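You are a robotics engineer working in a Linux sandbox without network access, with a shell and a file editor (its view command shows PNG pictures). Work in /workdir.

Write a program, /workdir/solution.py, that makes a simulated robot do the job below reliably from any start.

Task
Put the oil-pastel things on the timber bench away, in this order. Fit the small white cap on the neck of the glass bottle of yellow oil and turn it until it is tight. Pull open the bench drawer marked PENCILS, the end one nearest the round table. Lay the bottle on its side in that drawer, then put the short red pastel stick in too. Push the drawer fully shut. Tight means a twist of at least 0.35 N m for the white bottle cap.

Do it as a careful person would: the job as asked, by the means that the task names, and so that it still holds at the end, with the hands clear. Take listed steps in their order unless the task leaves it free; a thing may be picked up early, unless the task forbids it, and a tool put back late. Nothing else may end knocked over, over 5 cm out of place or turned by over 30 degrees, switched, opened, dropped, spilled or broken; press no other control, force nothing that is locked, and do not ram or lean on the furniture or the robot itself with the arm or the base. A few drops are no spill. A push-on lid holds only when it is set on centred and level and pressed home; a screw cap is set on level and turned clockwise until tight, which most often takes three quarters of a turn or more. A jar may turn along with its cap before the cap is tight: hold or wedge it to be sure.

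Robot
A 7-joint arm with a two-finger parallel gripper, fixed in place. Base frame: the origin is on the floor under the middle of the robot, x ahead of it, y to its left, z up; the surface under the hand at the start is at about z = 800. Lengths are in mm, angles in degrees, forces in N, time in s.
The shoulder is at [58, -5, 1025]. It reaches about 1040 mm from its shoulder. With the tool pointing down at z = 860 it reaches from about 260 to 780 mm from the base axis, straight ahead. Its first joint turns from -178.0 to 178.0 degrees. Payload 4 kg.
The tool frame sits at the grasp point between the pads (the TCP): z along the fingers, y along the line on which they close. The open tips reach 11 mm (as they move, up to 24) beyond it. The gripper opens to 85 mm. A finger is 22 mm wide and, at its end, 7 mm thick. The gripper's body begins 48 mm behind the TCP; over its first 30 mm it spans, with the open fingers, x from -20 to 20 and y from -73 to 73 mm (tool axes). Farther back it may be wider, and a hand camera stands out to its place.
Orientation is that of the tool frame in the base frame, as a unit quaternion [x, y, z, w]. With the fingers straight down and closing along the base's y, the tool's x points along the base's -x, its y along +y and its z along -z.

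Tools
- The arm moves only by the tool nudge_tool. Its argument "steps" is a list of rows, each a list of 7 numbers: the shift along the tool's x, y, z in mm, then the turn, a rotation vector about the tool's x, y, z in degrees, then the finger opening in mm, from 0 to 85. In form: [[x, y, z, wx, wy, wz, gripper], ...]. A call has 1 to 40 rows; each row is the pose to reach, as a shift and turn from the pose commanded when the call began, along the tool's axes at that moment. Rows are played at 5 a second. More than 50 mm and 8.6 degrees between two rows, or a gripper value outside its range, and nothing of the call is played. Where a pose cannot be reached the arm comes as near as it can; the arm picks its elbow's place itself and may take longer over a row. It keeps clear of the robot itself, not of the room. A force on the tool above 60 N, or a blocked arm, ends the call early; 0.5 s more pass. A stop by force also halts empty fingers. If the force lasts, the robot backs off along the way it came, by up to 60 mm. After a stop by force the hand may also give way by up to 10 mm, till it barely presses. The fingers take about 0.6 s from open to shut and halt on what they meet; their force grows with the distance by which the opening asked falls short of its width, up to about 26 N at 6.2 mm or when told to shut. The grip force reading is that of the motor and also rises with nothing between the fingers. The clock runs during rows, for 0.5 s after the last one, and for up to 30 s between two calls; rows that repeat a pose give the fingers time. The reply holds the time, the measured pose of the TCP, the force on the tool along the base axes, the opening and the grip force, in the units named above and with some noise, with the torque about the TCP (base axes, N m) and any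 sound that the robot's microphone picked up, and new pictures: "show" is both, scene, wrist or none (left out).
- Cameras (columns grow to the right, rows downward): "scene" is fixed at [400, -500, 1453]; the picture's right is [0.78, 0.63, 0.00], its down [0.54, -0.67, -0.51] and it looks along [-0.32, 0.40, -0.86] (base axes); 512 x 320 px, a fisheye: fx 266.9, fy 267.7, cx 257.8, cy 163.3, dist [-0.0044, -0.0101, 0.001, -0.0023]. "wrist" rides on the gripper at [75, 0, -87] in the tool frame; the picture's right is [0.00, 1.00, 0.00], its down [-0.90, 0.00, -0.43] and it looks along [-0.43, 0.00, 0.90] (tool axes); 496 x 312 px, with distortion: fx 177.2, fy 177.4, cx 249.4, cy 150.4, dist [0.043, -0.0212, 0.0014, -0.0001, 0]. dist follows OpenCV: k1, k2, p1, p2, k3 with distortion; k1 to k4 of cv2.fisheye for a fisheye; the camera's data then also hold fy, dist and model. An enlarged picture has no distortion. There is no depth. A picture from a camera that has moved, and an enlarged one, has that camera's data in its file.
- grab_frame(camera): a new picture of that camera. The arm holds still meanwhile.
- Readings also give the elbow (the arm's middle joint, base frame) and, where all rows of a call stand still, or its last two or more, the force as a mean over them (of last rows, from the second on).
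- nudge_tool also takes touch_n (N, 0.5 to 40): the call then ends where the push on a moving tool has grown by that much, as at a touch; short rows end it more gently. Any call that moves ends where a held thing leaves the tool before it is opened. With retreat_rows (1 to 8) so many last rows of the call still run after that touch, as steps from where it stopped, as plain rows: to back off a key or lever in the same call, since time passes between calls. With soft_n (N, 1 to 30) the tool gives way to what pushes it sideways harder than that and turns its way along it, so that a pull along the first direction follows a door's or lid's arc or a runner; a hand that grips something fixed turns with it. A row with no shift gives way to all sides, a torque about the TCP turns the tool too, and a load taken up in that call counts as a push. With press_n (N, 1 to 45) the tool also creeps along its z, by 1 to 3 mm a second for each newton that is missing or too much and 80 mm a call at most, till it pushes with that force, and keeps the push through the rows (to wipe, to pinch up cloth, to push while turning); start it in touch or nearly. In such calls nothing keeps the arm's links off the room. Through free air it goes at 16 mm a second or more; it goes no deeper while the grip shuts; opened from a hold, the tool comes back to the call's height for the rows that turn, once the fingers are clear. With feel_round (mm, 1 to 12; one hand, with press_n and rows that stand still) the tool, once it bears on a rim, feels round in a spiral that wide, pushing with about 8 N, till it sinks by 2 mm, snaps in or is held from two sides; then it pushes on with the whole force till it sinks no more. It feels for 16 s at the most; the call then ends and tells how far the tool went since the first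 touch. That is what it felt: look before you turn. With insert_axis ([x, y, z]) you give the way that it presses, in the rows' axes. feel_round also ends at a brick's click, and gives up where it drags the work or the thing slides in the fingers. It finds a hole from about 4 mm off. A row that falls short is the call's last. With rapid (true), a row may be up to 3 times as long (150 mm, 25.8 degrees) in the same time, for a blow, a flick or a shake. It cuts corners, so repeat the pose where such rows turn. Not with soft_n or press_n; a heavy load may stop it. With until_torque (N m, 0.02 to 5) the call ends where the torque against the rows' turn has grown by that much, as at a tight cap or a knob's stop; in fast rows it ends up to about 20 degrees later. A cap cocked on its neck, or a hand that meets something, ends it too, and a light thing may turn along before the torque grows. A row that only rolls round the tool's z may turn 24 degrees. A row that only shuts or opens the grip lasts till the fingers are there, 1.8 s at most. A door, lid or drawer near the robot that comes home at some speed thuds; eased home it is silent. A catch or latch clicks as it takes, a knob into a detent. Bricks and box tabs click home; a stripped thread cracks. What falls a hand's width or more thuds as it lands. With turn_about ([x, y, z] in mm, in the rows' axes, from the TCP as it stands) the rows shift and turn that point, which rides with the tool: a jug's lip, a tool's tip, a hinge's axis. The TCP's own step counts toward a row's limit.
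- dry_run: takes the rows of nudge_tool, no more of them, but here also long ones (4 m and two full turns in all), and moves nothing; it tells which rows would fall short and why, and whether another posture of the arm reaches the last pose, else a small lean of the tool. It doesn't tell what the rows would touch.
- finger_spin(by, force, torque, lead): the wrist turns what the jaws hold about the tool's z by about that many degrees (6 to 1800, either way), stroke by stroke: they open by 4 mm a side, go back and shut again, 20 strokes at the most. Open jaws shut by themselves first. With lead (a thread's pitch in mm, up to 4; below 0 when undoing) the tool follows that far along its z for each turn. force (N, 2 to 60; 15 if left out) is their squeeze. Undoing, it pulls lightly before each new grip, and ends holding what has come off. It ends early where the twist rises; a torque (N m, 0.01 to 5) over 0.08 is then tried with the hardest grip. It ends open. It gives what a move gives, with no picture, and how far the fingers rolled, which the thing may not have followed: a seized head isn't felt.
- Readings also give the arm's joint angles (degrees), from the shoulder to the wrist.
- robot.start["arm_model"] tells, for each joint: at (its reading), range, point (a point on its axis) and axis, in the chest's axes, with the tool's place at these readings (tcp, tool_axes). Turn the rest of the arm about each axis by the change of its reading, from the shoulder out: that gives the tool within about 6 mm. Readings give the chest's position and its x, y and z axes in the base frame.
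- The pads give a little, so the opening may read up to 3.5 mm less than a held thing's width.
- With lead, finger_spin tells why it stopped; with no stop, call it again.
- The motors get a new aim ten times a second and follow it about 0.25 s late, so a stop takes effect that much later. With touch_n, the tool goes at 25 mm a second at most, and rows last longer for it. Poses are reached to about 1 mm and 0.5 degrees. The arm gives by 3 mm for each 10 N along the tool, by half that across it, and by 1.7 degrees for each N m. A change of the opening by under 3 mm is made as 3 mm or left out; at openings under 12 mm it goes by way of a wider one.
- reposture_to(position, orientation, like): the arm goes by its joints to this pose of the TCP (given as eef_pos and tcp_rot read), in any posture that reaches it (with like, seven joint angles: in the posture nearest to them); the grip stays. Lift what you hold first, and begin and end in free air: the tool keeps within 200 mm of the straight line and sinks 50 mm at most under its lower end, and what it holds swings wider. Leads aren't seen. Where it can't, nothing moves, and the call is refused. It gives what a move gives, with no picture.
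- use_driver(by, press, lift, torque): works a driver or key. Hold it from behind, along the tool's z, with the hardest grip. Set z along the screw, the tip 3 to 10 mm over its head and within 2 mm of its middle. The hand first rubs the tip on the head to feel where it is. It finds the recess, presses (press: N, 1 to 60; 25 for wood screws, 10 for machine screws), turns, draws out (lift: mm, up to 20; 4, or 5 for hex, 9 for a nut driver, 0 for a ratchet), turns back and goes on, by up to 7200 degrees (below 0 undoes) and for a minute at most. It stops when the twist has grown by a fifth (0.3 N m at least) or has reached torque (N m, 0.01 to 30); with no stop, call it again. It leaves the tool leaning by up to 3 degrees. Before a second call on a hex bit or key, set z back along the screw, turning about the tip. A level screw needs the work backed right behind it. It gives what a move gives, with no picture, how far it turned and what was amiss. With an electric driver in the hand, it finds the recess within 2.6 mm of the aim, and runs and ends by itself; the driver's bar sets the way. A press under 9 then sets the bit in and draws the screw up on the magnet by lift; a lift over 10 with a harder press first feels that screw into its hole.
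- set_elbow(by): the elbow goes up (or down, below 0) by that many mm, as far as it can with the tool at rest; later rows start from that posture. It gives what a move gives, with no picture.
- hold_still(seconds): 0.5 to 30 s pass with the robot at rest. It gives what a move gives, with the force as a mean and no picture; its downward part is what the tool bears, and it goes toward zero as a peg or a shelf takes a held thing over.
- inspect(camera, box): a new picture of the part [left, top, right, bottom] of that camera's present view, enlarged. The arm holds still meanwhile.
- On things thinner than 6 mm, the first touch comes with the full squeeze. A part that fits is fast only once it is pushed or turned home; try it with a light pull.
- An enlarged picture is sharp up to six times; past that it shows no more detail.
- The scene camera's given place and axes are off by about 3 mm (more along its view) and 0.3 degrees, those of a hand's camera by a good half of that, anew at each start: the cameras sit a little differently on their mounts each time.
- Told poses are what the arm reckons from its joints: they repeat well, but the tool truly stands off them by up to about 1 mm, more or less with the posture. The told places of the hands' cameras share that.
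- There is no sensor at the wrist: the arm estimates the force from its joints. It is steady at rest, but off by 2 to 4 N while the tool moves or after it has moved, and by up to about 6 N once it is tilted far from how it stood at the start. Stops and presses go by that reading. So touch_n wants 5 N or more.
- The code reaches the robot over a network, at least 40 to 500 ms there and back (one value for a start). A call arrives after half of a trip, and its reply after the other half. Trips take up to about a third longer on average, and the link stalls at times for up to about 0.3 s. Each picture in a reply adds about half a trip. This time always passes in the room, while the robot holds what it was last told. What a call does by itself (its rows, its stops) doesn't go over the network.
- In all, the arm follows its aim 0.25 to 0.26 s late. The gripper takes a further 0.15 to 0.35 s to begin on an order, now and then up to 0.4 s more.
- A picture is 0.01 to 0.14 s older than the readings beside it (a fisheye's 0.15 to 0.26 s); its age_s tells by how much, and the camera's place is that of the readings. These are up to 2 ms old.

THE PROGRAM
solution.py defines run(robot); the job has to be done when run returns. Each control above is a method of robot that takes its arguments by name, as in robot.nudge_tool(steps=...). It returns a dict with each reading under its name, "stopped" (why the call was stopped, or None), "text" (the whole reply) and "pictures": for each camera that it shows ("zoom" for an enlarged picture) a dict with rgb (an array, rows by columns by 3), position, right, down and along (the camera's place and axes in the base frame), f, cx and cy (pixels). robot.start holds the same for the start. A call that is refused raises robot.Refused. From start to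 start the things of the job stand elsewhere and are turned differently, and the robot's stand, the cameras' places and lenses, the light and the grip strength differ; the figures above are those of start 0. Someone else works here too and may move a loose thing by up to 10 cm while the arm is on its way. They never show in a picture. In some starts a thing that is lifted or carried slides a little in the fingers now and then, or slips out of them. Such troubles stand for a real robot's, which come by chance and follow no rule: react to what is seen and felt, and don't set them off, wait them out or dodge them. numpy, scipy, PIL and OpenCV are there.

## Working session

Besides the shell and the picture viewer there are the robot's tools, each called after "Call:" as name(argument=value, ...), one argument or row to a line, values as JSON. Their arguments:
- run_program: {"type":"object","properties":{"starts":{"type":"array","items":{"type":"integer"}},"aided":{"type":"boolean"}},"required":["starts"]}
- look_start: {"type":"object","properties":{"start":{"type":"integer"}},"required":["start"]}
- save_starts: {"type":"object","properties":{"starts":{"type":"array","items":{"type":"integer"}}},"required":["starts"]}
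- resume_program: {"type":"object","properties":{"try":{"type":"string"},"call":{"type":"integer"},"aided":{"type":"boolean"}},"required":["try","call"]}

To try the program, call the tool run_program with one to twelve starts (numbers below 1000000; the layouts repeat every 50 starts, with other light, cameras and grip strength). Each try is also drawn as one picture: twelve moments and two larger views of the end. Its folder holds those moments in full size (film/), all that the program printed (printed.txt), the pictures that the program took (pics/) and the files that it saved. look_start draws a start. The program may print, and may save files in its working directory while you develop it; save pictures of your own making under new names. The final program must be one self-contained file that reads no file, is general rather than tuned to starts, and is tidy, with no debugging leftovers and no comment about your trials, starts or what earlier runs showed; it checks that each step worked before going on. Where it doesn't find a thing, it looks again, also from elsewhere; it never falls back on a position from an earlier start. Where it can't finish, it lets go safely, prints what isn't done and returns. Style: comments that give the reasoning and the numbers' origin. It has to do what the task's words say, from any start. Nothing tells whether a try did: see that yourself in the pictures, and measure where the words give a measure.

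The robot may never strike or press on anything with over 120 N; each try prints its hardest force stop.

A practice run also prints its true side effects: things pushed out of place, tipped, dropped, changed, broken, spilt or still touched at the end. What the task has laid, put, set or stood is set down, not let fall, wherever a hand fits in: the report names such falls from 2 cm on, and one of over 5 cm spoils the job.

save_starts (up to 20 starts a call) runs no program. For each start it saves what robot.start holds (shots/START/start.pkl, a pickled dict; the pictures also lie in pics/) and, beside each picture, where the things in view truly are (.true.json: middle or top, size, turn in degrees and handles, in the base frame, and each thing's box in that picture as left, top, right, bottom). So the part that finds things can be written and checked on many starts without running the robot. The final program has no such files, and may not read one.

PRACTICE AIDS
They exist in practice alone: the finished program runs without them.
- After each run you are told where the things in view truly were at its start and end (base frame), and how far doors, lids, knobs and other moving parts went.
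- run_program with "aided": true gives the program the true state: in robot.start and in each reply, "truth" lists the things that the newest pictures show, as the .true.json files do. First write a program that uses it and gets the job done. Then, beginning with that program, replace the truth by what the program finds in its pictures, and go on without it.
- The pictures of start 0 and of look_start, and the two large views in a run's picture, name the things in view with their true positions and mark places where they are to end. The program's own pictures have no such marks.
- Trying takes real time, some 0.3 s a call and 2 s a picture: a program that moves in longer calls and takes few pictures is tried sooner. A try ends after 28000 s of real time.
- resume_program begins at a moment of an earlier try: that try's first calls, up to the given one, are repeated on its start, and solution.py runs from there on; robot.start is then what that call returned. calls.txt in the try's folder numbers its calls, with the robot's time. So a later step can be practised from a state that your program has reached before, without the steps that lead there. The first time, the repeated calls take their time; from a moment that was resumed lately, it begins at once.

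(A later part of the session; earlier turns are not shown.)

```bash
cd /workdir; cat dev/fake.py dev/truth.py dev/xlib.py dev/mont.py dev/show.py dev/pr.sh dev/pq.sh
```

```text
"""Offline kinematic stand-in for the robot, to test the planner on all layouts."""
import sys,pickle,time,numpy as np
sys.path.insert(0,'/workdir/dev')
import truth as TR
src=''.join(open(f'/workdir/dev/parts/{p}.py').read() for p in ('a_head','b_plan','c0_thing','d_job'))
exec(compile(src,'sol','exec'))
class World: pass
W=World()
class Eyes:
    def __init__(s,r): pass
    def view(s): return None
    def find_bench(s,p): return W.bench
    def search_bench(s,b,names,capped,known): return {n:W.things[n] for n in names}
    def find_near(s,t,b): return t
    def held_cap(s,p): return np.zeros(3)
    def find_handle(s,b,e): return e
class Fake:
    class Refused(Exception): pass
    def __init__(s,st):
        s.start=st; s.pl=Planner(st); s.q=np.array(st['joint angles']); s.t=0; s.minc=99; s.minj=99; s.w=85; s.calls=0
    def reply(s,stopped=None):
        P=s.pl.forward(s.q[None])[0][0]; s.calls+=1
        return {'eef_pos':P[:3,3].tolist(),'tcp_rot':Rotation.from_matrix(P[:3,:3]).as_quat().tolist(),'joint angles':s.q.tolist(),'grip_width':s.w,'stopped':stopped,'moment':[0,0,.45],'force':[0,0,0]}
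    def check(s):
        j=W.job
        ob=[] if j.bench is None else j.obstacles(drawer=sys._getframe(4).f_code.co_name not in('open_drawer','shut_drawer'))[:5]
        c=s.pl.clearance(s.q[None],ob,j.hand.opening)[0]; jr=s.pl.joint_room(s.q)
        if c<0 or jr<1: print('   !!',[sys._getframe(i).f_code.co_name for i in range(3,7)],round(c),np.round(s.q))
        s.minc=min(s.minc,c); s.minj=min(s.minj,jr)
    def nudge_tool(s,steps,**kw):
        P=s.pl.forward(s.q[None])[0][0]; caller=sys._getframe(3).f_code.co_name
        steps=np.array(steps); d=np.diff(np.vstack([np.zeros(7),steps]),axis=0)
        assert len(steps)<=40,len(steps)
        assert np.linalg.norm(d[:,:3],axis=1).max()<50 and (np.linalg.norm(d[:,3:6],axis=1).max()<8.6 or abs(d[:,:5]).max()==0)
        stop=None
        if 'touch_n' in kw and caller in('set_down','shut_drawer','set_cap_on'):
            L=np.linalg.norm(steps[-1,:3]); steps=steps[np.linalg.norm(steps[:,:3],axis=1)<=L-11]; stop='touch'
        for r in steps:
            T=P@make_pose(r[:3],Rotation.from_rotvec(r[3:6],degrees=True).as_matrix())
            q,e=s.pl.solve(T[None],s.q[None],8); s.q=q[0]; s.check(); s.t+=.2
        g=W.job.hand.opening; s.t+=.8
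        if g==0:
            f=sys._getframe(3)
            if caller=='pick': s.w=np.mean(f.f_locals['widths'])
            elif caller=='take_handle': s.w=10
        else: s.w=g
        return s.reply(stop)
    def reposture_to(s,position,orientation,like):
        s.t+=abs(np.array(like)-s.q).max()/20; s.q=np.array(like); return s.reply()
_choose=Planner.choose
def choose(self,plans,*a,**k):
    t=time.time(); r=_choose(self,plans,*a,**k); n=sys._getframe(2).f_code.co_name
    if n not in('run','look_from_above'):
        nm=sys._getframe(2).f_locals.get('name','')
        W.log.append(f"{n[:10]}{nm and ':'+nm}({len(plans)},{time.time()-t:.1f}s)"+('=None' if r is None else f'c{r[0].cost:.0f}'))
    return r
Planner.choose=choose
_init=Job.__init__
def init(self,r): _init(self,r); W.job=self
Job.__init__=init
def setup(s,rng=None):
    th=TR.truth(s); h,u,v=TR.bench(s)
    W.bench=make_pose([*(h+25*v+280*u),0],np.array([[*v,0],[*u,0],[0,0,1]]).T)
    b=th['linseed oil bottle']; p=th['dark red pastel']
    W.things={'bottle':Thing('bottle',at_height(b['centre'],871.5)),'cap':Thing('cap',to_base(W.bench,(130,-97,811))),'pastel':Thing('pastel',np.array(p['centre']),p['yaw']+90,True)}
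    if rng is not None:
        while True:
            T={'bottle':Thing('bottle',to_base(W.bench,(rng.uniform(30,490),rng.uniform(-400,-22),871.5))),'cap':Thing('cap',to_base(W.bench,(130+rng.uniform(-70,70),-97+rng.uniform(-70,70),811))),
               'pastel':Thing('pastel',to_base(W.bench,(rng.uniform(30,380),rng.uniform(-580,-100),806)),rng.uniform(0,180),True)}
            if all(apart(t.middle,(60,0))<995 for t in T.values()) and all(apart(a.middle,b.middle)>75 for a,b in itertools.combinations(T.values(),2)): break
        W.things=T
    W.log=[]
if __name__=='__main__':
    a=sys.argv[1:]; rng=None
    for s in map(int,a):
        setup(s%50,np.random.default_rng(s) if s>=50 else None); r=Fake(pickle.load(open(f'/workdir/shots/{s%50}/start.pkl','rb'))); t=time.time()
        run(r); print(s,f'sim {r.t:.0f}s calls {r.calls} cpu {time.time()-t:.0f} minc {r.minc:.0f} minj {r.minj:.0f} ',' '.join(W.log),flush=True)
import pickle, json, numpy as np, os
def truth(s):
    th={}
    for c in ('scene','wrist'):
        for t in json.load(open(f'/workdir/shots/{s}/pics/000_{c}.true.json'))['things']:
            th.setdefault(t['name'],t)
    return th
def bench(s):
    dr=truth(s)['pencils drawer']
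    h=np.array(dr['handles'][0][:2]); v=-np.array(dr['axis'][:2]); v/=np.linalg.norm(v)
    u=np.array([-v[1],v[0]])   # toward the table end
    return h,u,v
if __name__=='__main__':
  for s in range(40):
    th=truth(s); h,u,v=bench(s); d=pickle.load(open(f'shots/{s}/start.pkl','rb'))
    f=lambda p:(int(round((np.array(p[:2])-h)@u)),int(round((np.array(p[:2])-h)@v)))
    r=lambda p:int(np.hypot(p[0]-60,p[1]))
    b=th['linseed oil bottle']['centre'];p=th['dark red pastel']['centre'];c=th.get('white bottle cap')
    print(s,'yaw',round(np.degrees(np.arctan2(v[1],v[0]))),'base',f([0,0]),'sh',f([60,0]),'hr',r(h),'| bottle',f(b),r(b),'| pastel',f(p),r(p),'| cap',c and (f(c['centre']),r(c['centre'])), 'cam',f(d['pictures']['scene']['position']),d['pictures']['scene']['position'][2])
import numpy as np, cv2, pickle, json
from scipy.spatial.transform import Rotation as Rot
def unit(v): v=np.asarray(v,float); return v/np.linalg.norm(v)
def tool(heading, pitch, roll=0):
    """heading deg, pitch deg below horizontal; camera on top/far side when roll=0"""
    h,p=np.radians([heading,pitch])
    f=np.array([np.cos(h),np.sin(h),0]); up=np.array([0,0,1.])
    z=f*np.cos(p)-up*np.sin(p); x=f*np.sin(p)+up*np.cos(p)
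    R=np.column_stack([x,np.cross(z,x),z])
    return R@Rot.from_euler('z',roll,degrees=True).as_matrix()
class X:
    def __init__(s,robot):
        s.r=robot; s.last=robot.start; s.g=85; s.n=0
    def upd(s,o,tag=''):
        if 'eef_pos' in o: s.last=o
        print('--',tag,o['text'].replace('\n',' | '))
        return o
    @property
    def p(s): return np.array(s.last['eef_pos'])
    @property
    def R(s): return Rot.from_quat(s.last['tcp_rot']).as_matrix()
    def go(s,p=None,R=None,g=None,step=40,astep=8,tag='go',**kw):
        p0,R0=s.p,s.R
        p=p0 if p is None else np.array(p,float); R=R0 if R is None else R
        if g is not None: s.g=g
        d=R0.T@(p-p0); w=Rot.from_matrix(R0.T@R).as_rotvec(degrees=True)
        n=int(max(1,np.ceil(np.linalg.norm(d)/step),np.ceil(np.linalg.norm(w)/astep)))
        if n>40:
            s.go(p0+(p-p0)/2,R0@Rot.from_rotvec(w/2,degrees=True).as_matrix(),g,step,astep,tag,**kw)
            return s.go(p,R,g,step,astep,tag,**kw)
        rows=[[*map(float,d*k/n),*map(float,w*k/n),s.g] for k in range(1,n+1)]
        return s.upd(s.r.nudge_tool(steps=rows,**kw),tag)
    def grip(s,g,n=5,**kw):
        s.g=g
        return s.upd(s.r.nudge_tool(steps=[[0,0,0,0,0,0,g]]*n,**kw),'grip')
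    def rep(s,p,R,like=None):
        kw={} if like is None else dict(like=list(map(float,like)))
        return s.upd(s.r.reposture_to(position=list(map(float,p)),orientation=list(map(float,Rot.from_matrix(R).as_quat())),**kw),'rep')
    def shot(s,name,box=None,cam='wrist'):
        o=s.r.grab_frame(camera=cam) if box is None else s.r.inspect(camera=cam,box=[int(b) for b in box])
        pic=list(o['pictures'].values())[0]
        print('shot',name,{k:(v if k!='rgb' else v.shape) for k,v in pic.items()}, [k for k in o if k not in('pictures','text')], o.get('truth'))
        pickle.dump(pic,open(name+'.pkl','wb'))
        return pic
def proj(pic,P):
    P=np.atleast_2d(P)-pic['position']
    x=P@pic['right'];y=P@pic['down'];z=P@pic['along']
    a,b=x/z,y/z
    d=pic.get('dist')
    if d is not None and pic.get('model')=='radial':
        r2=a*a+b*b;k=1+d[0]*r2+d[1]*r2*r2
        a,b=a*k+2*d[2]*a*b+d[3]*(r2+2*a*a),b*k+d[2]*(r2+2*b*b)+2*d[3]*a*b
    return np.column_stack([pic['cx']+pic['f']*a,pic['cy']+pic.get('fy',pic['f'])*b])
def ray(pic,uv):
    uv=np.atleast_2d(uv).astype(float)
    K=np.array([[pic['f'],0,pic['cx']],[0,pic.get('fy',pic['f']),pic['cy']],[0,0,1]])
    d=pic.get('dist')
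    n=cv2.undistortPoints(uv[:,None,:],K,None if d is None else np.array(d,float))[:,0]
    return n[:,:1]*pic['right']+n[:,1:]*pic['down']+pic['along']
def onz(pic,uv,z):
    r=ray(pic,uv); return pic['position']+r*((z-pic['position'][2])/r[:,2:])
def boxat(pic,P,w):
    c=proj(pic,P)[0]; h=w*312/496
    return [c[0]-w/2,c[1]-h/2,c[0]+w/2,c[1]+h/2]
import pickle, sys, numpy as np, cv2
def mont(ims, cols, labels=None):
    h=max(i.shape[0] for i in ims); w=max(i.shape[1] for i in ims)
    rows=(len(ims)+cols-1)//cols
    M=np.zeros((rows*h,cols*w,3),np.uint8)
    for k,i in enumerate(ims):
        i=i.copy()
        if labels: cv2.putText(i,str(labels[k]),(5,20),0,0.7,(255,255,0),2)
        M[k//cols*h:k//cols*h+i.shape[0],k%cols*w:k%cols*w+i.shape[1]]=i
    return M
if __name__=='__main__':
    for a in range(0,40,6):
        ims=[];lab=[]
        for s in range(a,min(a+6,40)):
            d=pickle.load(open(f'shots/{s}/start.pkl','rb'))
            for c in('scene','wrist'):
                ims.append(d['pictures'][c]['rgb']);lab.append(s)
        cv2.imwrite(f'view/m{a}.png',mont(ims,4,lab)[...,::-1])
import sys,glob,cv2,os
sys.path.insert(0,'/workdir/dev')
from mont import mont
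out=sys.argv[1]; cols=int(sys.argv[2]); fs=sys.argv[3:]
ims=[cv2.imread(f) for f in fs]
cv2.imwrite(out,mont(ims,cols,[os.path.basename(f)[:-4] for f in fs]))
#!/bin/bash
grep -E '^(--|TRUTH|Trace|  File|[A-Za-z]*Error)' $1/printed.txt | sed -E 's/ \| chest position.*axes: \[\[[^|]*\]\]//; s/ \| elbow: [^|]*//; s/\{.name.: .raw linen[^}]*\}//; s/.size.: \[[^]]*\], //g' | cut -c1-${2:-600}
#!/bin/bash
/workdir/dev/pr.sh $1 | sed -E 's/joints allow[^|]*//; s/tcp_rot[^|]*\|//; s/joint angles[^|]*//; s/grasp_force[^|]*//; s/\| +\|/|/g; s/time: //'
```

```bash
cd /workdir; ls runs/004_start0 runs/004_start0/pics runs/010_start0 runs/010_start0/pics view; cat runs/004_start0/calls.txt | head -30
```

```text
runs/004_start0:
a.pkl
a_cap.pkl
b.pkl
c.pkl
c_bot.pkl
calls.txt
d.pkl
d_bot.pkl
e.pkl
e_h.pkl
film
film.png
pics
printed.txt
solution.py

runs/004_start0/pics:
000_scene.json
000_scene.png
000_wrist.json
000_wrist.png
002_wrist.json
002_wrist.png
003_zoom.json
003_zoom.png
006_wrist.json
006_wrist.png
008_wrist.json
008_wrist.png
009_zoom.json
009_zoom.png
012_wrist.json
012_wrist.png
013_zoom.json
013_zoom.png
016_wrist.json
016_wrist.png
017_zoom.json
017_zoom.png

runs/010_start0:
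calls.txt
d1.pkl
d2.pkl
d3.pkl
film
film.png
h1.pkl
h2.pkl
h3.pkl
h4.pkl
pics
printed.txt
solution.py

runs/010_start0/pics:
000_scene.json
000_scene.png
000_wrist.json
000_wrist.png
005_wrist.json
005_wrist.png
007_wrist.json
007_wrist.png
010_wrist.json
010_wrist.png
018_wrist.json
018_wrist.png
025_wrist.json
025_wrist.png
028_wrist.json
028_wrist.png
030_wrist.json
030_wrist.png

view:
a.png
m0.png
m12.png
m18.png
m24.png
m30.png
m36.png
m6.png
1 2.2 s nudge_tool
2 2.3 s grab_frame
3 2.6 s inspect
4 11.4 s reposture_to
5 11.6 s grab_frame
6 13.4 s nudge_tool
7 13.6 s grab_frame
8 13.8 s inspect
9 18.1 s nudge_tool
10 18.3 s grab_frame
11 18.6 s inspect
12 20.3 s nudge_tool
13 21.9 s nudge_tool
14 22.1 s grab_frame
15 22.4 s inspect
```

View /workdir/start0/pics/000_scene.png

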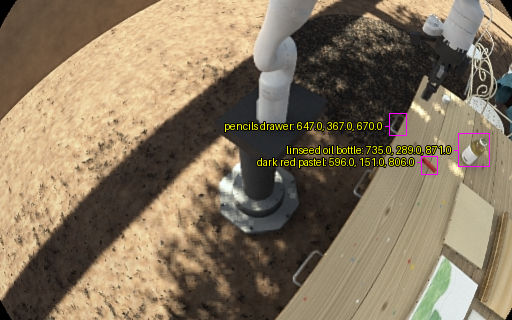

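```bash
cd /workdir; python dev/show.py view/a.png 3 runs/004_start0/pics/00[0-9]_wrist.png runs/004_start0/pics/00[0-9]_zoom.png runs/004_start0/pics/01*_wrist.png runs/004_start0/pics/01*_zoom.png runs/010_start0/pics/0{25,28}_wrist.png
```

```text
(no output)
```

View /workdir/view/a.png

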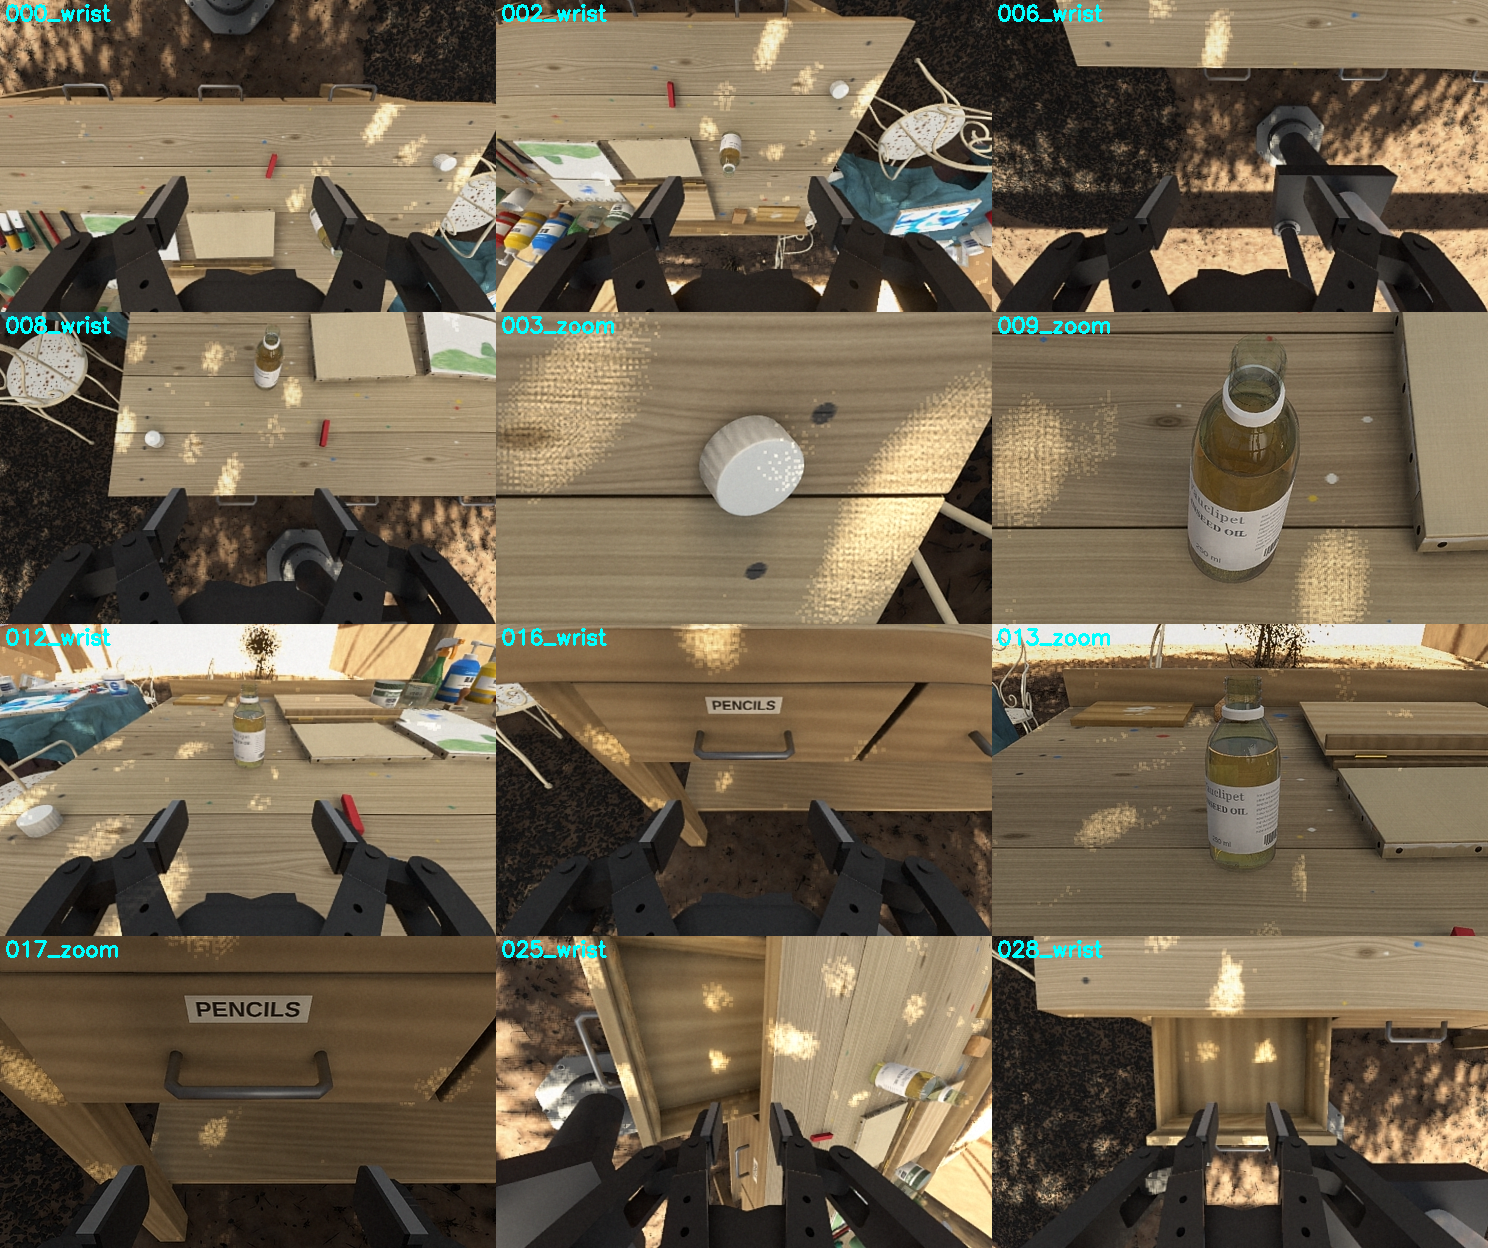

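```bash
cd /workdir; export OMP_NUM_THREADS=1; (python dev/fake.py 0 1 2 3 4 5 6 7 > /tmp/a.txt 2>&1 &  python dev/fake.py 13 18 23 8 9 10 11 12 > /tmp/b.txt 2>&1; wait); cat /tmp/a.txt /tmp/b.txt; python dev/truth.py
```

```text
Stopped: the drawer's handle is out of reach. Not done: shutting the drawer.
0 sim 216s calls 105 cpu 7 minc 15 minj 13  bring_near:bottle(1188,0.8s)c6 cap_bottle(108,0.0s)=None bring_near:cap(756,0.8s)c18 cap_bottle(108,0.7s)c0 open_drawe(30,0.2s)c0 lay_bottle(1240,1.2s)c8 put_pastel(142,1.2s)c6 shut_drawe(30,0.0s)=None
1 sim 233s calls 113 cpu 8 minc 12 minj 13  bring_near:bottle(1188,0.7s)c4 cap_bottle(108,0.0s)=None bring_near:cap(900,0.8s)c7 cap_bottle(108,1.2s)c1 open_drawe(30,0.2s)c3 lay_bottle(1256,1.5s)c6 put_pastel(350,0.7s)c10 shut_drawe(30,0.1s)c4
Stopped: the drawer's handle is out of reach. Not done: shutting the drawer.
2 sim 233s calls 114 cpu 9 minc 17 minj 15  bring_near:bottle(756,0.8s)c8 cap_bottle(108,0.0s)=None bring_near:cap(792,0.9s)c11 cap_bottle(108,1.2s)c2 open_drawe(30,0.2s)c3 lay_bottle(1202,1.1s)c7 put_pastel(348,0.0s)=None bring_near:pastel(900,1.2s)c13 put_pastel(348,1.3s)c5 shut_drawe(30,0.0s)=None
Stopped: the bottle is out of reach. Not done: capping the bottle, opening the drawer, laying the bottle in the drawer, putting the pastel in, shutting the drawer.
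3 sim 17s calls 5 cpu 0 minc 99 minj 99  bring_near:bottle(0,0.0s)=None
Stopped: the drawer's handle is out of reach. Not done: shutting the drawer.
4 sim 219s calls 102 cpu 8 minc 25 minj 17  bring_near:bottle(972,0.8s)c6 cap_bottle(108,0.0s)=None bring_near:cap(324,1.2s)c15 cap_bottle(108,1.3s)c2 open_drawe(30,0.3s)c3 lay_bottle(1186,1.2s)c8 put_pastel(132,0.6s)c8 shut_drawe(30,0.0s)=None
5 sim 240s calls 114 cpu 8 minc 12 minj 6  bring_near:bottle(972,0.8s)c7 cap_bottle(108,0.0s)=None bring_near:cap(576,0.6s)c31 cap_bottle(108,0.9s)c1 open_drawe(30,0.2s)c0 lay_bottle(1256,1.4s)c5 put_pastel(350,1.4s)c8 shut_drawe(30,0.1s)c4
Stopped: the drawer's handle is out of reach. Not done: shutting the drawer.
6 sim 221s calls 101 cpu 8 minc 20 minj 9  bring_near:bottle(972,0.9s)c8 cap_bottle(108,0.0s)=None bring_near:cap(324,1.4s)c29 cap_bottle(108,1.3s)c1 open_drawe(30,0.2s)c2 lay_bottle(1218,1.2s)c8 put_pastel(124,0.5s)c7 shut_drawe(30,0.0s)=None
Stopped: the cap is out of reach. Not done: capping the bottle, opening the drawer, laying the bottle in the drawer, putting the pastel in, shutting the drawer.
7 sim 45s calls 18 cpu 2 minc 54 minj 20  bring_near:bottle(1089,0.7s)c9 cap_bottle(108,0.0s)=None bring_near:cap(225,1.0s)=None
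Stopped: the drawer's handle is out of reach. Not done: shutting the drawer.
13 sim 206s calls 103 cpu 7 minc 13 minj 9  bring_near:bottle(81,0.5s)c15 cap_bottle(108,1.0s)c5 open_drawe(30,0.1s)c4 lay_bottle(1356,1.6s)c11 put_pastel(6,0.0s)=None bring_near:pastel(957,1.1s)c10 put_pastel(6,0.2s)c4 shut_drawe(30,0.0s)=None
Stopped: the pastel is out of reach. Not done: putting the pastel in, shutting the drawer.
18 sim 159s calls 74 cpu 5 minc 17 minj 14  bring_near:bottle(126,0.7s)c29 cap_bottle(108,1.2s)c0 open_drawe(30,0.2s)c5 lay_bottle(1267,1.2s)c6 put_pastel(350,0.0s)=None bring_near:pastel(0,0.0s)=None
Stopped: the drawer's handle is out of reach. Not done: shutting the drawer.
23 sim 214s calls 105 cpu 6 minc 12 minj 13  bring_near:bottle(756,0.8s)c8 cap_bottle(108,0.0s)=None bring_near:cap(756,0.7s)c13 cap_bottle(108,1.1s)c0 open_drawe(30,0.1s)c0 lay_bottle(1173,1.0s)c10 put_pastel(2,0.1s)c8 shut_drawe(30,0.0s)=None
Stopped: the drawer's handle is out of reach. Not done: shutting the drawer.
8 sim 189s calls 91 cpu 6 minc 20 minj 20  bring_near:bottle(495,0.5s)c9 cap_bottle(108,0.8s)c0 open_drawe(30,0.2s)c5 lay_bottle(1257,1.0s)c8 put_pastel(148,0.7s)c9 shut_drawe(30,0.0s)=None
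Stopped: the cap is out of reach. Not done: capping the bottle, opening the drawer, laying the bottle in the drawer, putting the pastel in, shutting the drawer.
9 sim 41s calls 17 cpu 4 minc 54 minj 20  bring_near:bottle(972,0.8s)c7 cap_bottle(108,0.0s)=None bring_near:cap(648,3.0s)=None
Stopped: the drawer's handle is out of reach. Not done: shutting the drawer.
10 sim 191s calls 92 cpu 6 minc 20 minj 16  bring_near:bottle(594,0.6s)c7 cap_bottle(108,1.4s)c0 open_drawe(30,0.2s)c3 lay_bottle(1222,0.9s)c8 put_pastel(148,0.7s)c10 shut_drawe(30,0.0s)=None
Stopped: the drawer's handle is out of reach. Not done: shutting the drawer.
11 sim 219s calls 104 cpu 9 minc 15 minj 9  bring_near:bottle(756,0.9s)c10 cap_bottle(108,0.0s)=None bring_near:cap(900,1.0s)c9 cap_bottle(108,1.3s)c0 open_drawe(30,0.1s)c0 lay_bottle(1256,1.4s)c8 put_pastel(142,1.5s)c4 shut_drawe(30,0.0s)=None
Stopped: the drawer's handle is out of reach. Not done: shutting the drawer.
12 sim 202s calls 90 cpu 6 minc 25 minj 15  bring_near:bottle(78,0.4s)c33 cap_bottle(108,0.7s)c1 open_drawe(30,0.2s)c3 lay_bottle(1271,1.1s)c9 put_pastel(142,1.6s)c4 shut_drawe(30,0.0s)=None
0 yaw 0 base (-367, -425) sh (-367, -365) hr 517 | bottle (-78, 310) 734 | pastel (-216, 171) 556 | cap None cam (-867, -25) 1453.0
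1 yaw -45 base (-267, -475) sh (-225, -433) hr 487 | bottle (13, 185) 662 | pastel (51, 339) 819 | cap None cam (-338, 161) 1293.0
2 yaw -90 base (-317, -425) sh (-257, -425) hr 496 | bottle (209, 299) 861 | pastel (-104, 367) 806 | cap None cam (-97, 75) 1453.0
3 yaw 45 base (332, -576) sh (290, -533) hr 606 | bottle (117, 123) 678 | pastel (-248, 71) 809 | cap None cam (-304, -646) 1293.0
4 yaw -90 base (-617, -225) sh (-557, -225) hr 600 | bottle (-63, 422) 814 | pastel (78, 90) 708 | cap None cam (-397, -875) 1293.0
5 yaw 0 base (-317, -525) sh (-317, -465) hr 562 | bottle (50, 264) 816 | pastel (102, 127) 725 | cap None cam (-817, -125) 1293.0
6 yaw -45 base (-618, -225) sh (-576, -182) hr 603 | bottle (106, 126) 748 | pastel (-16, 250) 707 | cap None cam (-229, -543) 1453.0
7 yaw 0 base (-317, -525) sh (-317, -465) hr 562 | bottle (200, 59) 736 | pastel (-247, 161) 629 | cap None cam (183, -475) 1293.0
8 yaw 90 base (233, -475) sh (173, -475) hr 505 | bottle (28, 420) 906 | pastel (139, 250) 725 | cap ((183, 155), 630) cam (13, 175) 1453.0
9 yaw -45 base (-317, -525) sh (-275, -483) hr 555 | bottle (79, 221) 787 | pastel (-140, 279) 773 | cap None cam (298, -829) 1293.0
10 yaw 45 base (282, -525) sh (240, -483) hr 539 | bottle (56, 62) 574 | pastel (-27, 249) 778 | cap ((182, 154), 639) cam (-227, -723) 1453.0
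11 yaw 0 base (-317, -425) sh (-317, -365) hr 483 | bottle (163, 340) 852 | pastel (20, 190) 649 | cap None cam (183, -375) 1453.0
12 yaw 45 base (282, -525) sh (240, -483) hr 539 | bottle (258, 325) 807 | pastel (13, 57) 585 | cap None cam (-460, -702) 1293.0
13 yaw 45 base (783, -125) sh (740, -83) hr 744 | bottle (161, 460) 793 | pastel (52, 303) 789 | cap None cam (288, -549) 1293.0
14 yaw 45 base (783, -125) sh (740, -83) hr 744 | bottle (95, 462) 844 | pastel (105, 161) 680 | cap None cam (394, -443) 1293.0
15 yaw 0 base (233, -475) sh (233, -415) hr 475 | bottle (-1, 116) 580 | pastel (107, 337) 762 | cap ((183, 155), 572) cam (733, -425) 1293.0
16 yaw 90 base (232, -475) sh (172, -475) hr 505 | bottle (79, 506) 985 | pastel (30, 384) 870 | cap None cam (-168, 25) 1293.0
17 yaw 0 base (-417, -525) sh (-417, -465) hr 624 | bottle (-57, 278) 825 | pastel (115, 121) 791 | cap None cam (83, -475) 1293.0
18 yaw 45 base (233, -575) sh (190, -532) hr 565 | bottle (247, 314) 848 | pastel (-145, 397) 987 | cap None cam (-383, -879) 1293.0
19 yaw 0 base (183, -525) sh (183, -465) hr 499 | bottle (79, 509) 979 | pastel (-28, 298) 791 | cap None cam (-467, -475) 1293.0
20 yaw -90 base (-368, -425) sh (-308, -425) hr 524 | bottle (6, 409) 891 | pastel (22, 264) 763 | cap None cam (-148, 75) 1453.0
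21 yaw 0 base (-367, -425) sh (-367, -365) hr 517 | bottle (76, 99) 641 | pastel (58, 368) 847 | cap None cam (283, -375) 1453.0
22 yaw 45 base (733, -175) sh (690, -133) hr 702 | bottle (187, 512) 818 | pastel (37, 136) 706 | cap ((182, 154), 583) cam (117, -479) 1293.0
23 yaw 0 base (-367, -375) sh (-367, -315) hr 483 | bottle (186, 349) 864 | pastel (-238, 239) 568 | cap None cam (283, -325) 1293.0
24 yaw 0 base (-317, -425) sh (-317, -365) hr 483 | bottle (-76, 380) 783 | pastel (-84, 195) 606 | cap None cam (-817, -25) 1453.0
25 yaw -45 base (233, -575) sh (275, -532) hr 599 | bottle (129, 442) 985 | pastel (-293, 152) 889 | cap ((183, 155), 693) cam (-71, 40) 1453.0
26 yaw -45 base (-267, -475) sh (-225, -433) hr 487 | bottle (214, 56) 656 | pastel (19, 322) 792 | cap None cam (122, -793) 1293.0
27 yaw -90 base (-317, -375) sh (-257, -375) hr 454 | bottle (190, 300) 809 | pastel (-80, 261) 660 | cap None cam (83, -1025) 1293.0
28 yaw -90 base (-268, -375) sh (-208, -375) hr 428 | bottle (28, 478) 885 | pastel (-85, 121) 511 | cap None cam (132, -875) 1293.0
29 yaw -90 base (-317, -425) sh (-257, -425) hr 496 | bottle (80, 414) 904 | pastel (-73, 380) 825 | cap ((183, 155), 728) cam (83, -1075) 1453.0
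30 yaw -45 base (-267, -475) sh (-225, -433) hr 487 | bottle (-81, 258) 705 | pastel (-3, 177) 648 | cap None cam (122, -793) 1293.0
31 yaw 90 base (733, -175) sh (673, -175) hr 695 | bottle (164, 470) 821 | pastel (-30, 382) 896 | cap ((183, 155), 590) cam (333, -825) 1293.0
32 yaw -45 base (-367, -425) sh (-325, -383) hr 501 | bottle (-83, 338) 759 | pastel (9, 296) 756 | cap None cam (-565, 84) 1293.0
33 yaw 0 base (233, -475) sh (233, -415) hr 475 | bottle (158, 391) 809 | pastel (-36, 364) 824 | cap None cam (883, -425) 1293.0
34 yaw 45 base (332, -576) sh (290, -533) hr 606 | bottle (131, 73) 626 | pastel (165, 251) 794 | cap None cam (757, -81) 1453.0
35 yaw 45 base (-218, -525) sh (-260, -482) hr 547 | bottle (-47, 291) 802 | pastel (74, 334) 882 | cap None cam (-20, -16) 1293.0
36 yaw -45 base (-267, -475) sh (-225, -433) hr 487 | bottle (76, 333) 822 | pastel (-138, 381) 818 | cap None cam (228, -899) 1453.0
37 yaw -45 base (-317, -425) sh (-275, -383) hr 471 | bottle (66, 420) 872 | pastel (-123, 161) 564 | cap None cam (71, -743) 1293.0
38 yaw -45 base (-618, -225) sh (-576, -182) hr 603 | bottle (-102, 321) 691 | pastel (148, 219) 828 | cap None cam (-109, -423) 1293.0
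39 yaw 45 base (733, -175) sh (690, -133) hr 702 | bottle (138, 404) 770 | pastel (15, 127) 723 | cap None cam (117, -479) 1293.0
```

```bash
cd /workdir; cat shots/8/pics/000_wrist.true.json | head -c 2500; echo; cat runs/004_start0/pics/003_zoom.json; echo; cat runs/004_start0/pics/002_wrist.json; echo; grep -m3 -E "^-- " runs/006_start15/printed.txt; grep -h -o -E "sound[^|]*|heard[^|]*|microphone[^|]*" runs/*/printed.txt | sort | uniq -c
```

```text
{"time_s": 0.0, "things": [{"name": "linseed oil bottle", "centre": [205.0, 895.0, 871.0], "size": [58.0, 57.0, 143.0], "yaw": -85.0, "tilt": 0, "foot_top_z": [800.0, 943.0], "box": [491, 62, 539, 106]}, {"name": "pencils drawer", "centre": [233.0, 697.0, 670.0], "handles": [[233.0, 475.0, 690.0]], "moves": "slides", "axis": [0.0, -1.0, 0.0], "now": 0.0, "shut_open": [0.0, 340.0], "box": [283, 1, 315, 148]}, {"name": "dark red pastel", "centre": [94.0, 725.0, 806.0], "size": [12.0, 64.0, 12.0], "yaw": 30.0, "tilt": 0, "foot_top_z": [800.0, 812.0], "box": [430, -10, 476, 24]}, {"name": "white bottle cap", "centre": [50.0, 630.0, 811.0], "size": [34.0, 34.0, 22.0], "yaw": 0.0, "tilt": 0, "foot_top_z": [800.0, 822.0], "box": [393, -48, 428, -12]}]}
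{"position": [378.6, 330.0, 1206.1], "right": [0.0019, 1.0, 0.0047], "down": [0.7019, -0.0048, 0.7122], "along": [0.7122, 0.0019, -0.7019], "f": 994.4, "cx": -263.8, "cy": 490.7, "age_s": 0.02}
{"position": [378.6, 330.3, 1206.1], "right": [0.0021, 1.0, 0.0045], "down": [0.7019, -0.0047, 0.7123], "along": [0.7123, 0.0016, -0.7019], "f": 177.2, "cx": 249.4, "cy": 150.4, "fy": 177.4, "dist": [0.043, -0.0212, 0.0014, -0.0001, 0], "model": "radial", "age_s": 0.028}
-- rep time: 14.3 | eef_pos: [630.3, -50.4, 1049.7] | tcp_rot: [0.462, 0.887, -0.001, -0.002] | force: [0.6, -0.9, -1.7] | moment: [0.1, 0.13, 0.06] | grip_width: 85.2 | grasp_force: 0.1 | joint angles: [-4.6, 38.0, 1.3, 51.4, -0.8, 90.8, 130.6] | elbow: [318.0, -25.9, 1356.1] | chest position: [0.0, 0.2, 1024.7] | chest axes: [[1.0, 0.0, 0.0], [0.0, 1.0, 0.0], [0.0, 0.0, 1.0]]
-- go time: 16.0 | eef_pos: [630.6, -49.2, 900.3] | tcp_rot: [0.462, 0.887, 0.0, 0.001] | force: [1.3, -1.8, -1.0] | moment: [0.26, 0.26, -0.02] | grip_width: 60.4 | grasp_force: 0.2 | joint angles: [-5.2, 42.4, -0.2, 71.2, 0.2, 66.2, 130.0] | elbow: [342.0, -31.0, 1335.8] | joints allow a turn about the tool's z of: [340.0, -80.0] | chest position: [0.0, 0.2, 1024.7] | chest axes: [[1.0, 0.0, 0.0], [0.0, 1.0, 0.0], [0.0, 0.0, 1.0]]
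-- go time: 17.6 | eef_pos: [629.6, -49.9, 826.7] | tcp_rot: [0.461, 0.887, 0.001, 0.001] | force: [0.6, -1.1, -0.6] | moment: [0.04, 0.17, 0.01] | grip_width: 60.0 | grasp_force: 0.0 | joint angles: [-4.9, 47.3, 0.6, 76.3, -0.5, 56.2, 130.6] | elbow: [368.1, -32.1, 1309.9] | joints allow a turn about the tool's z of: [350.0, -80.0] | chest position: [0.0, 0.2, 1024.7] | chest axes: [[1.0, 0.0, 0.0], [0.0, 1.0, 0.0], [0.0, 0.0, 1.0]]
```

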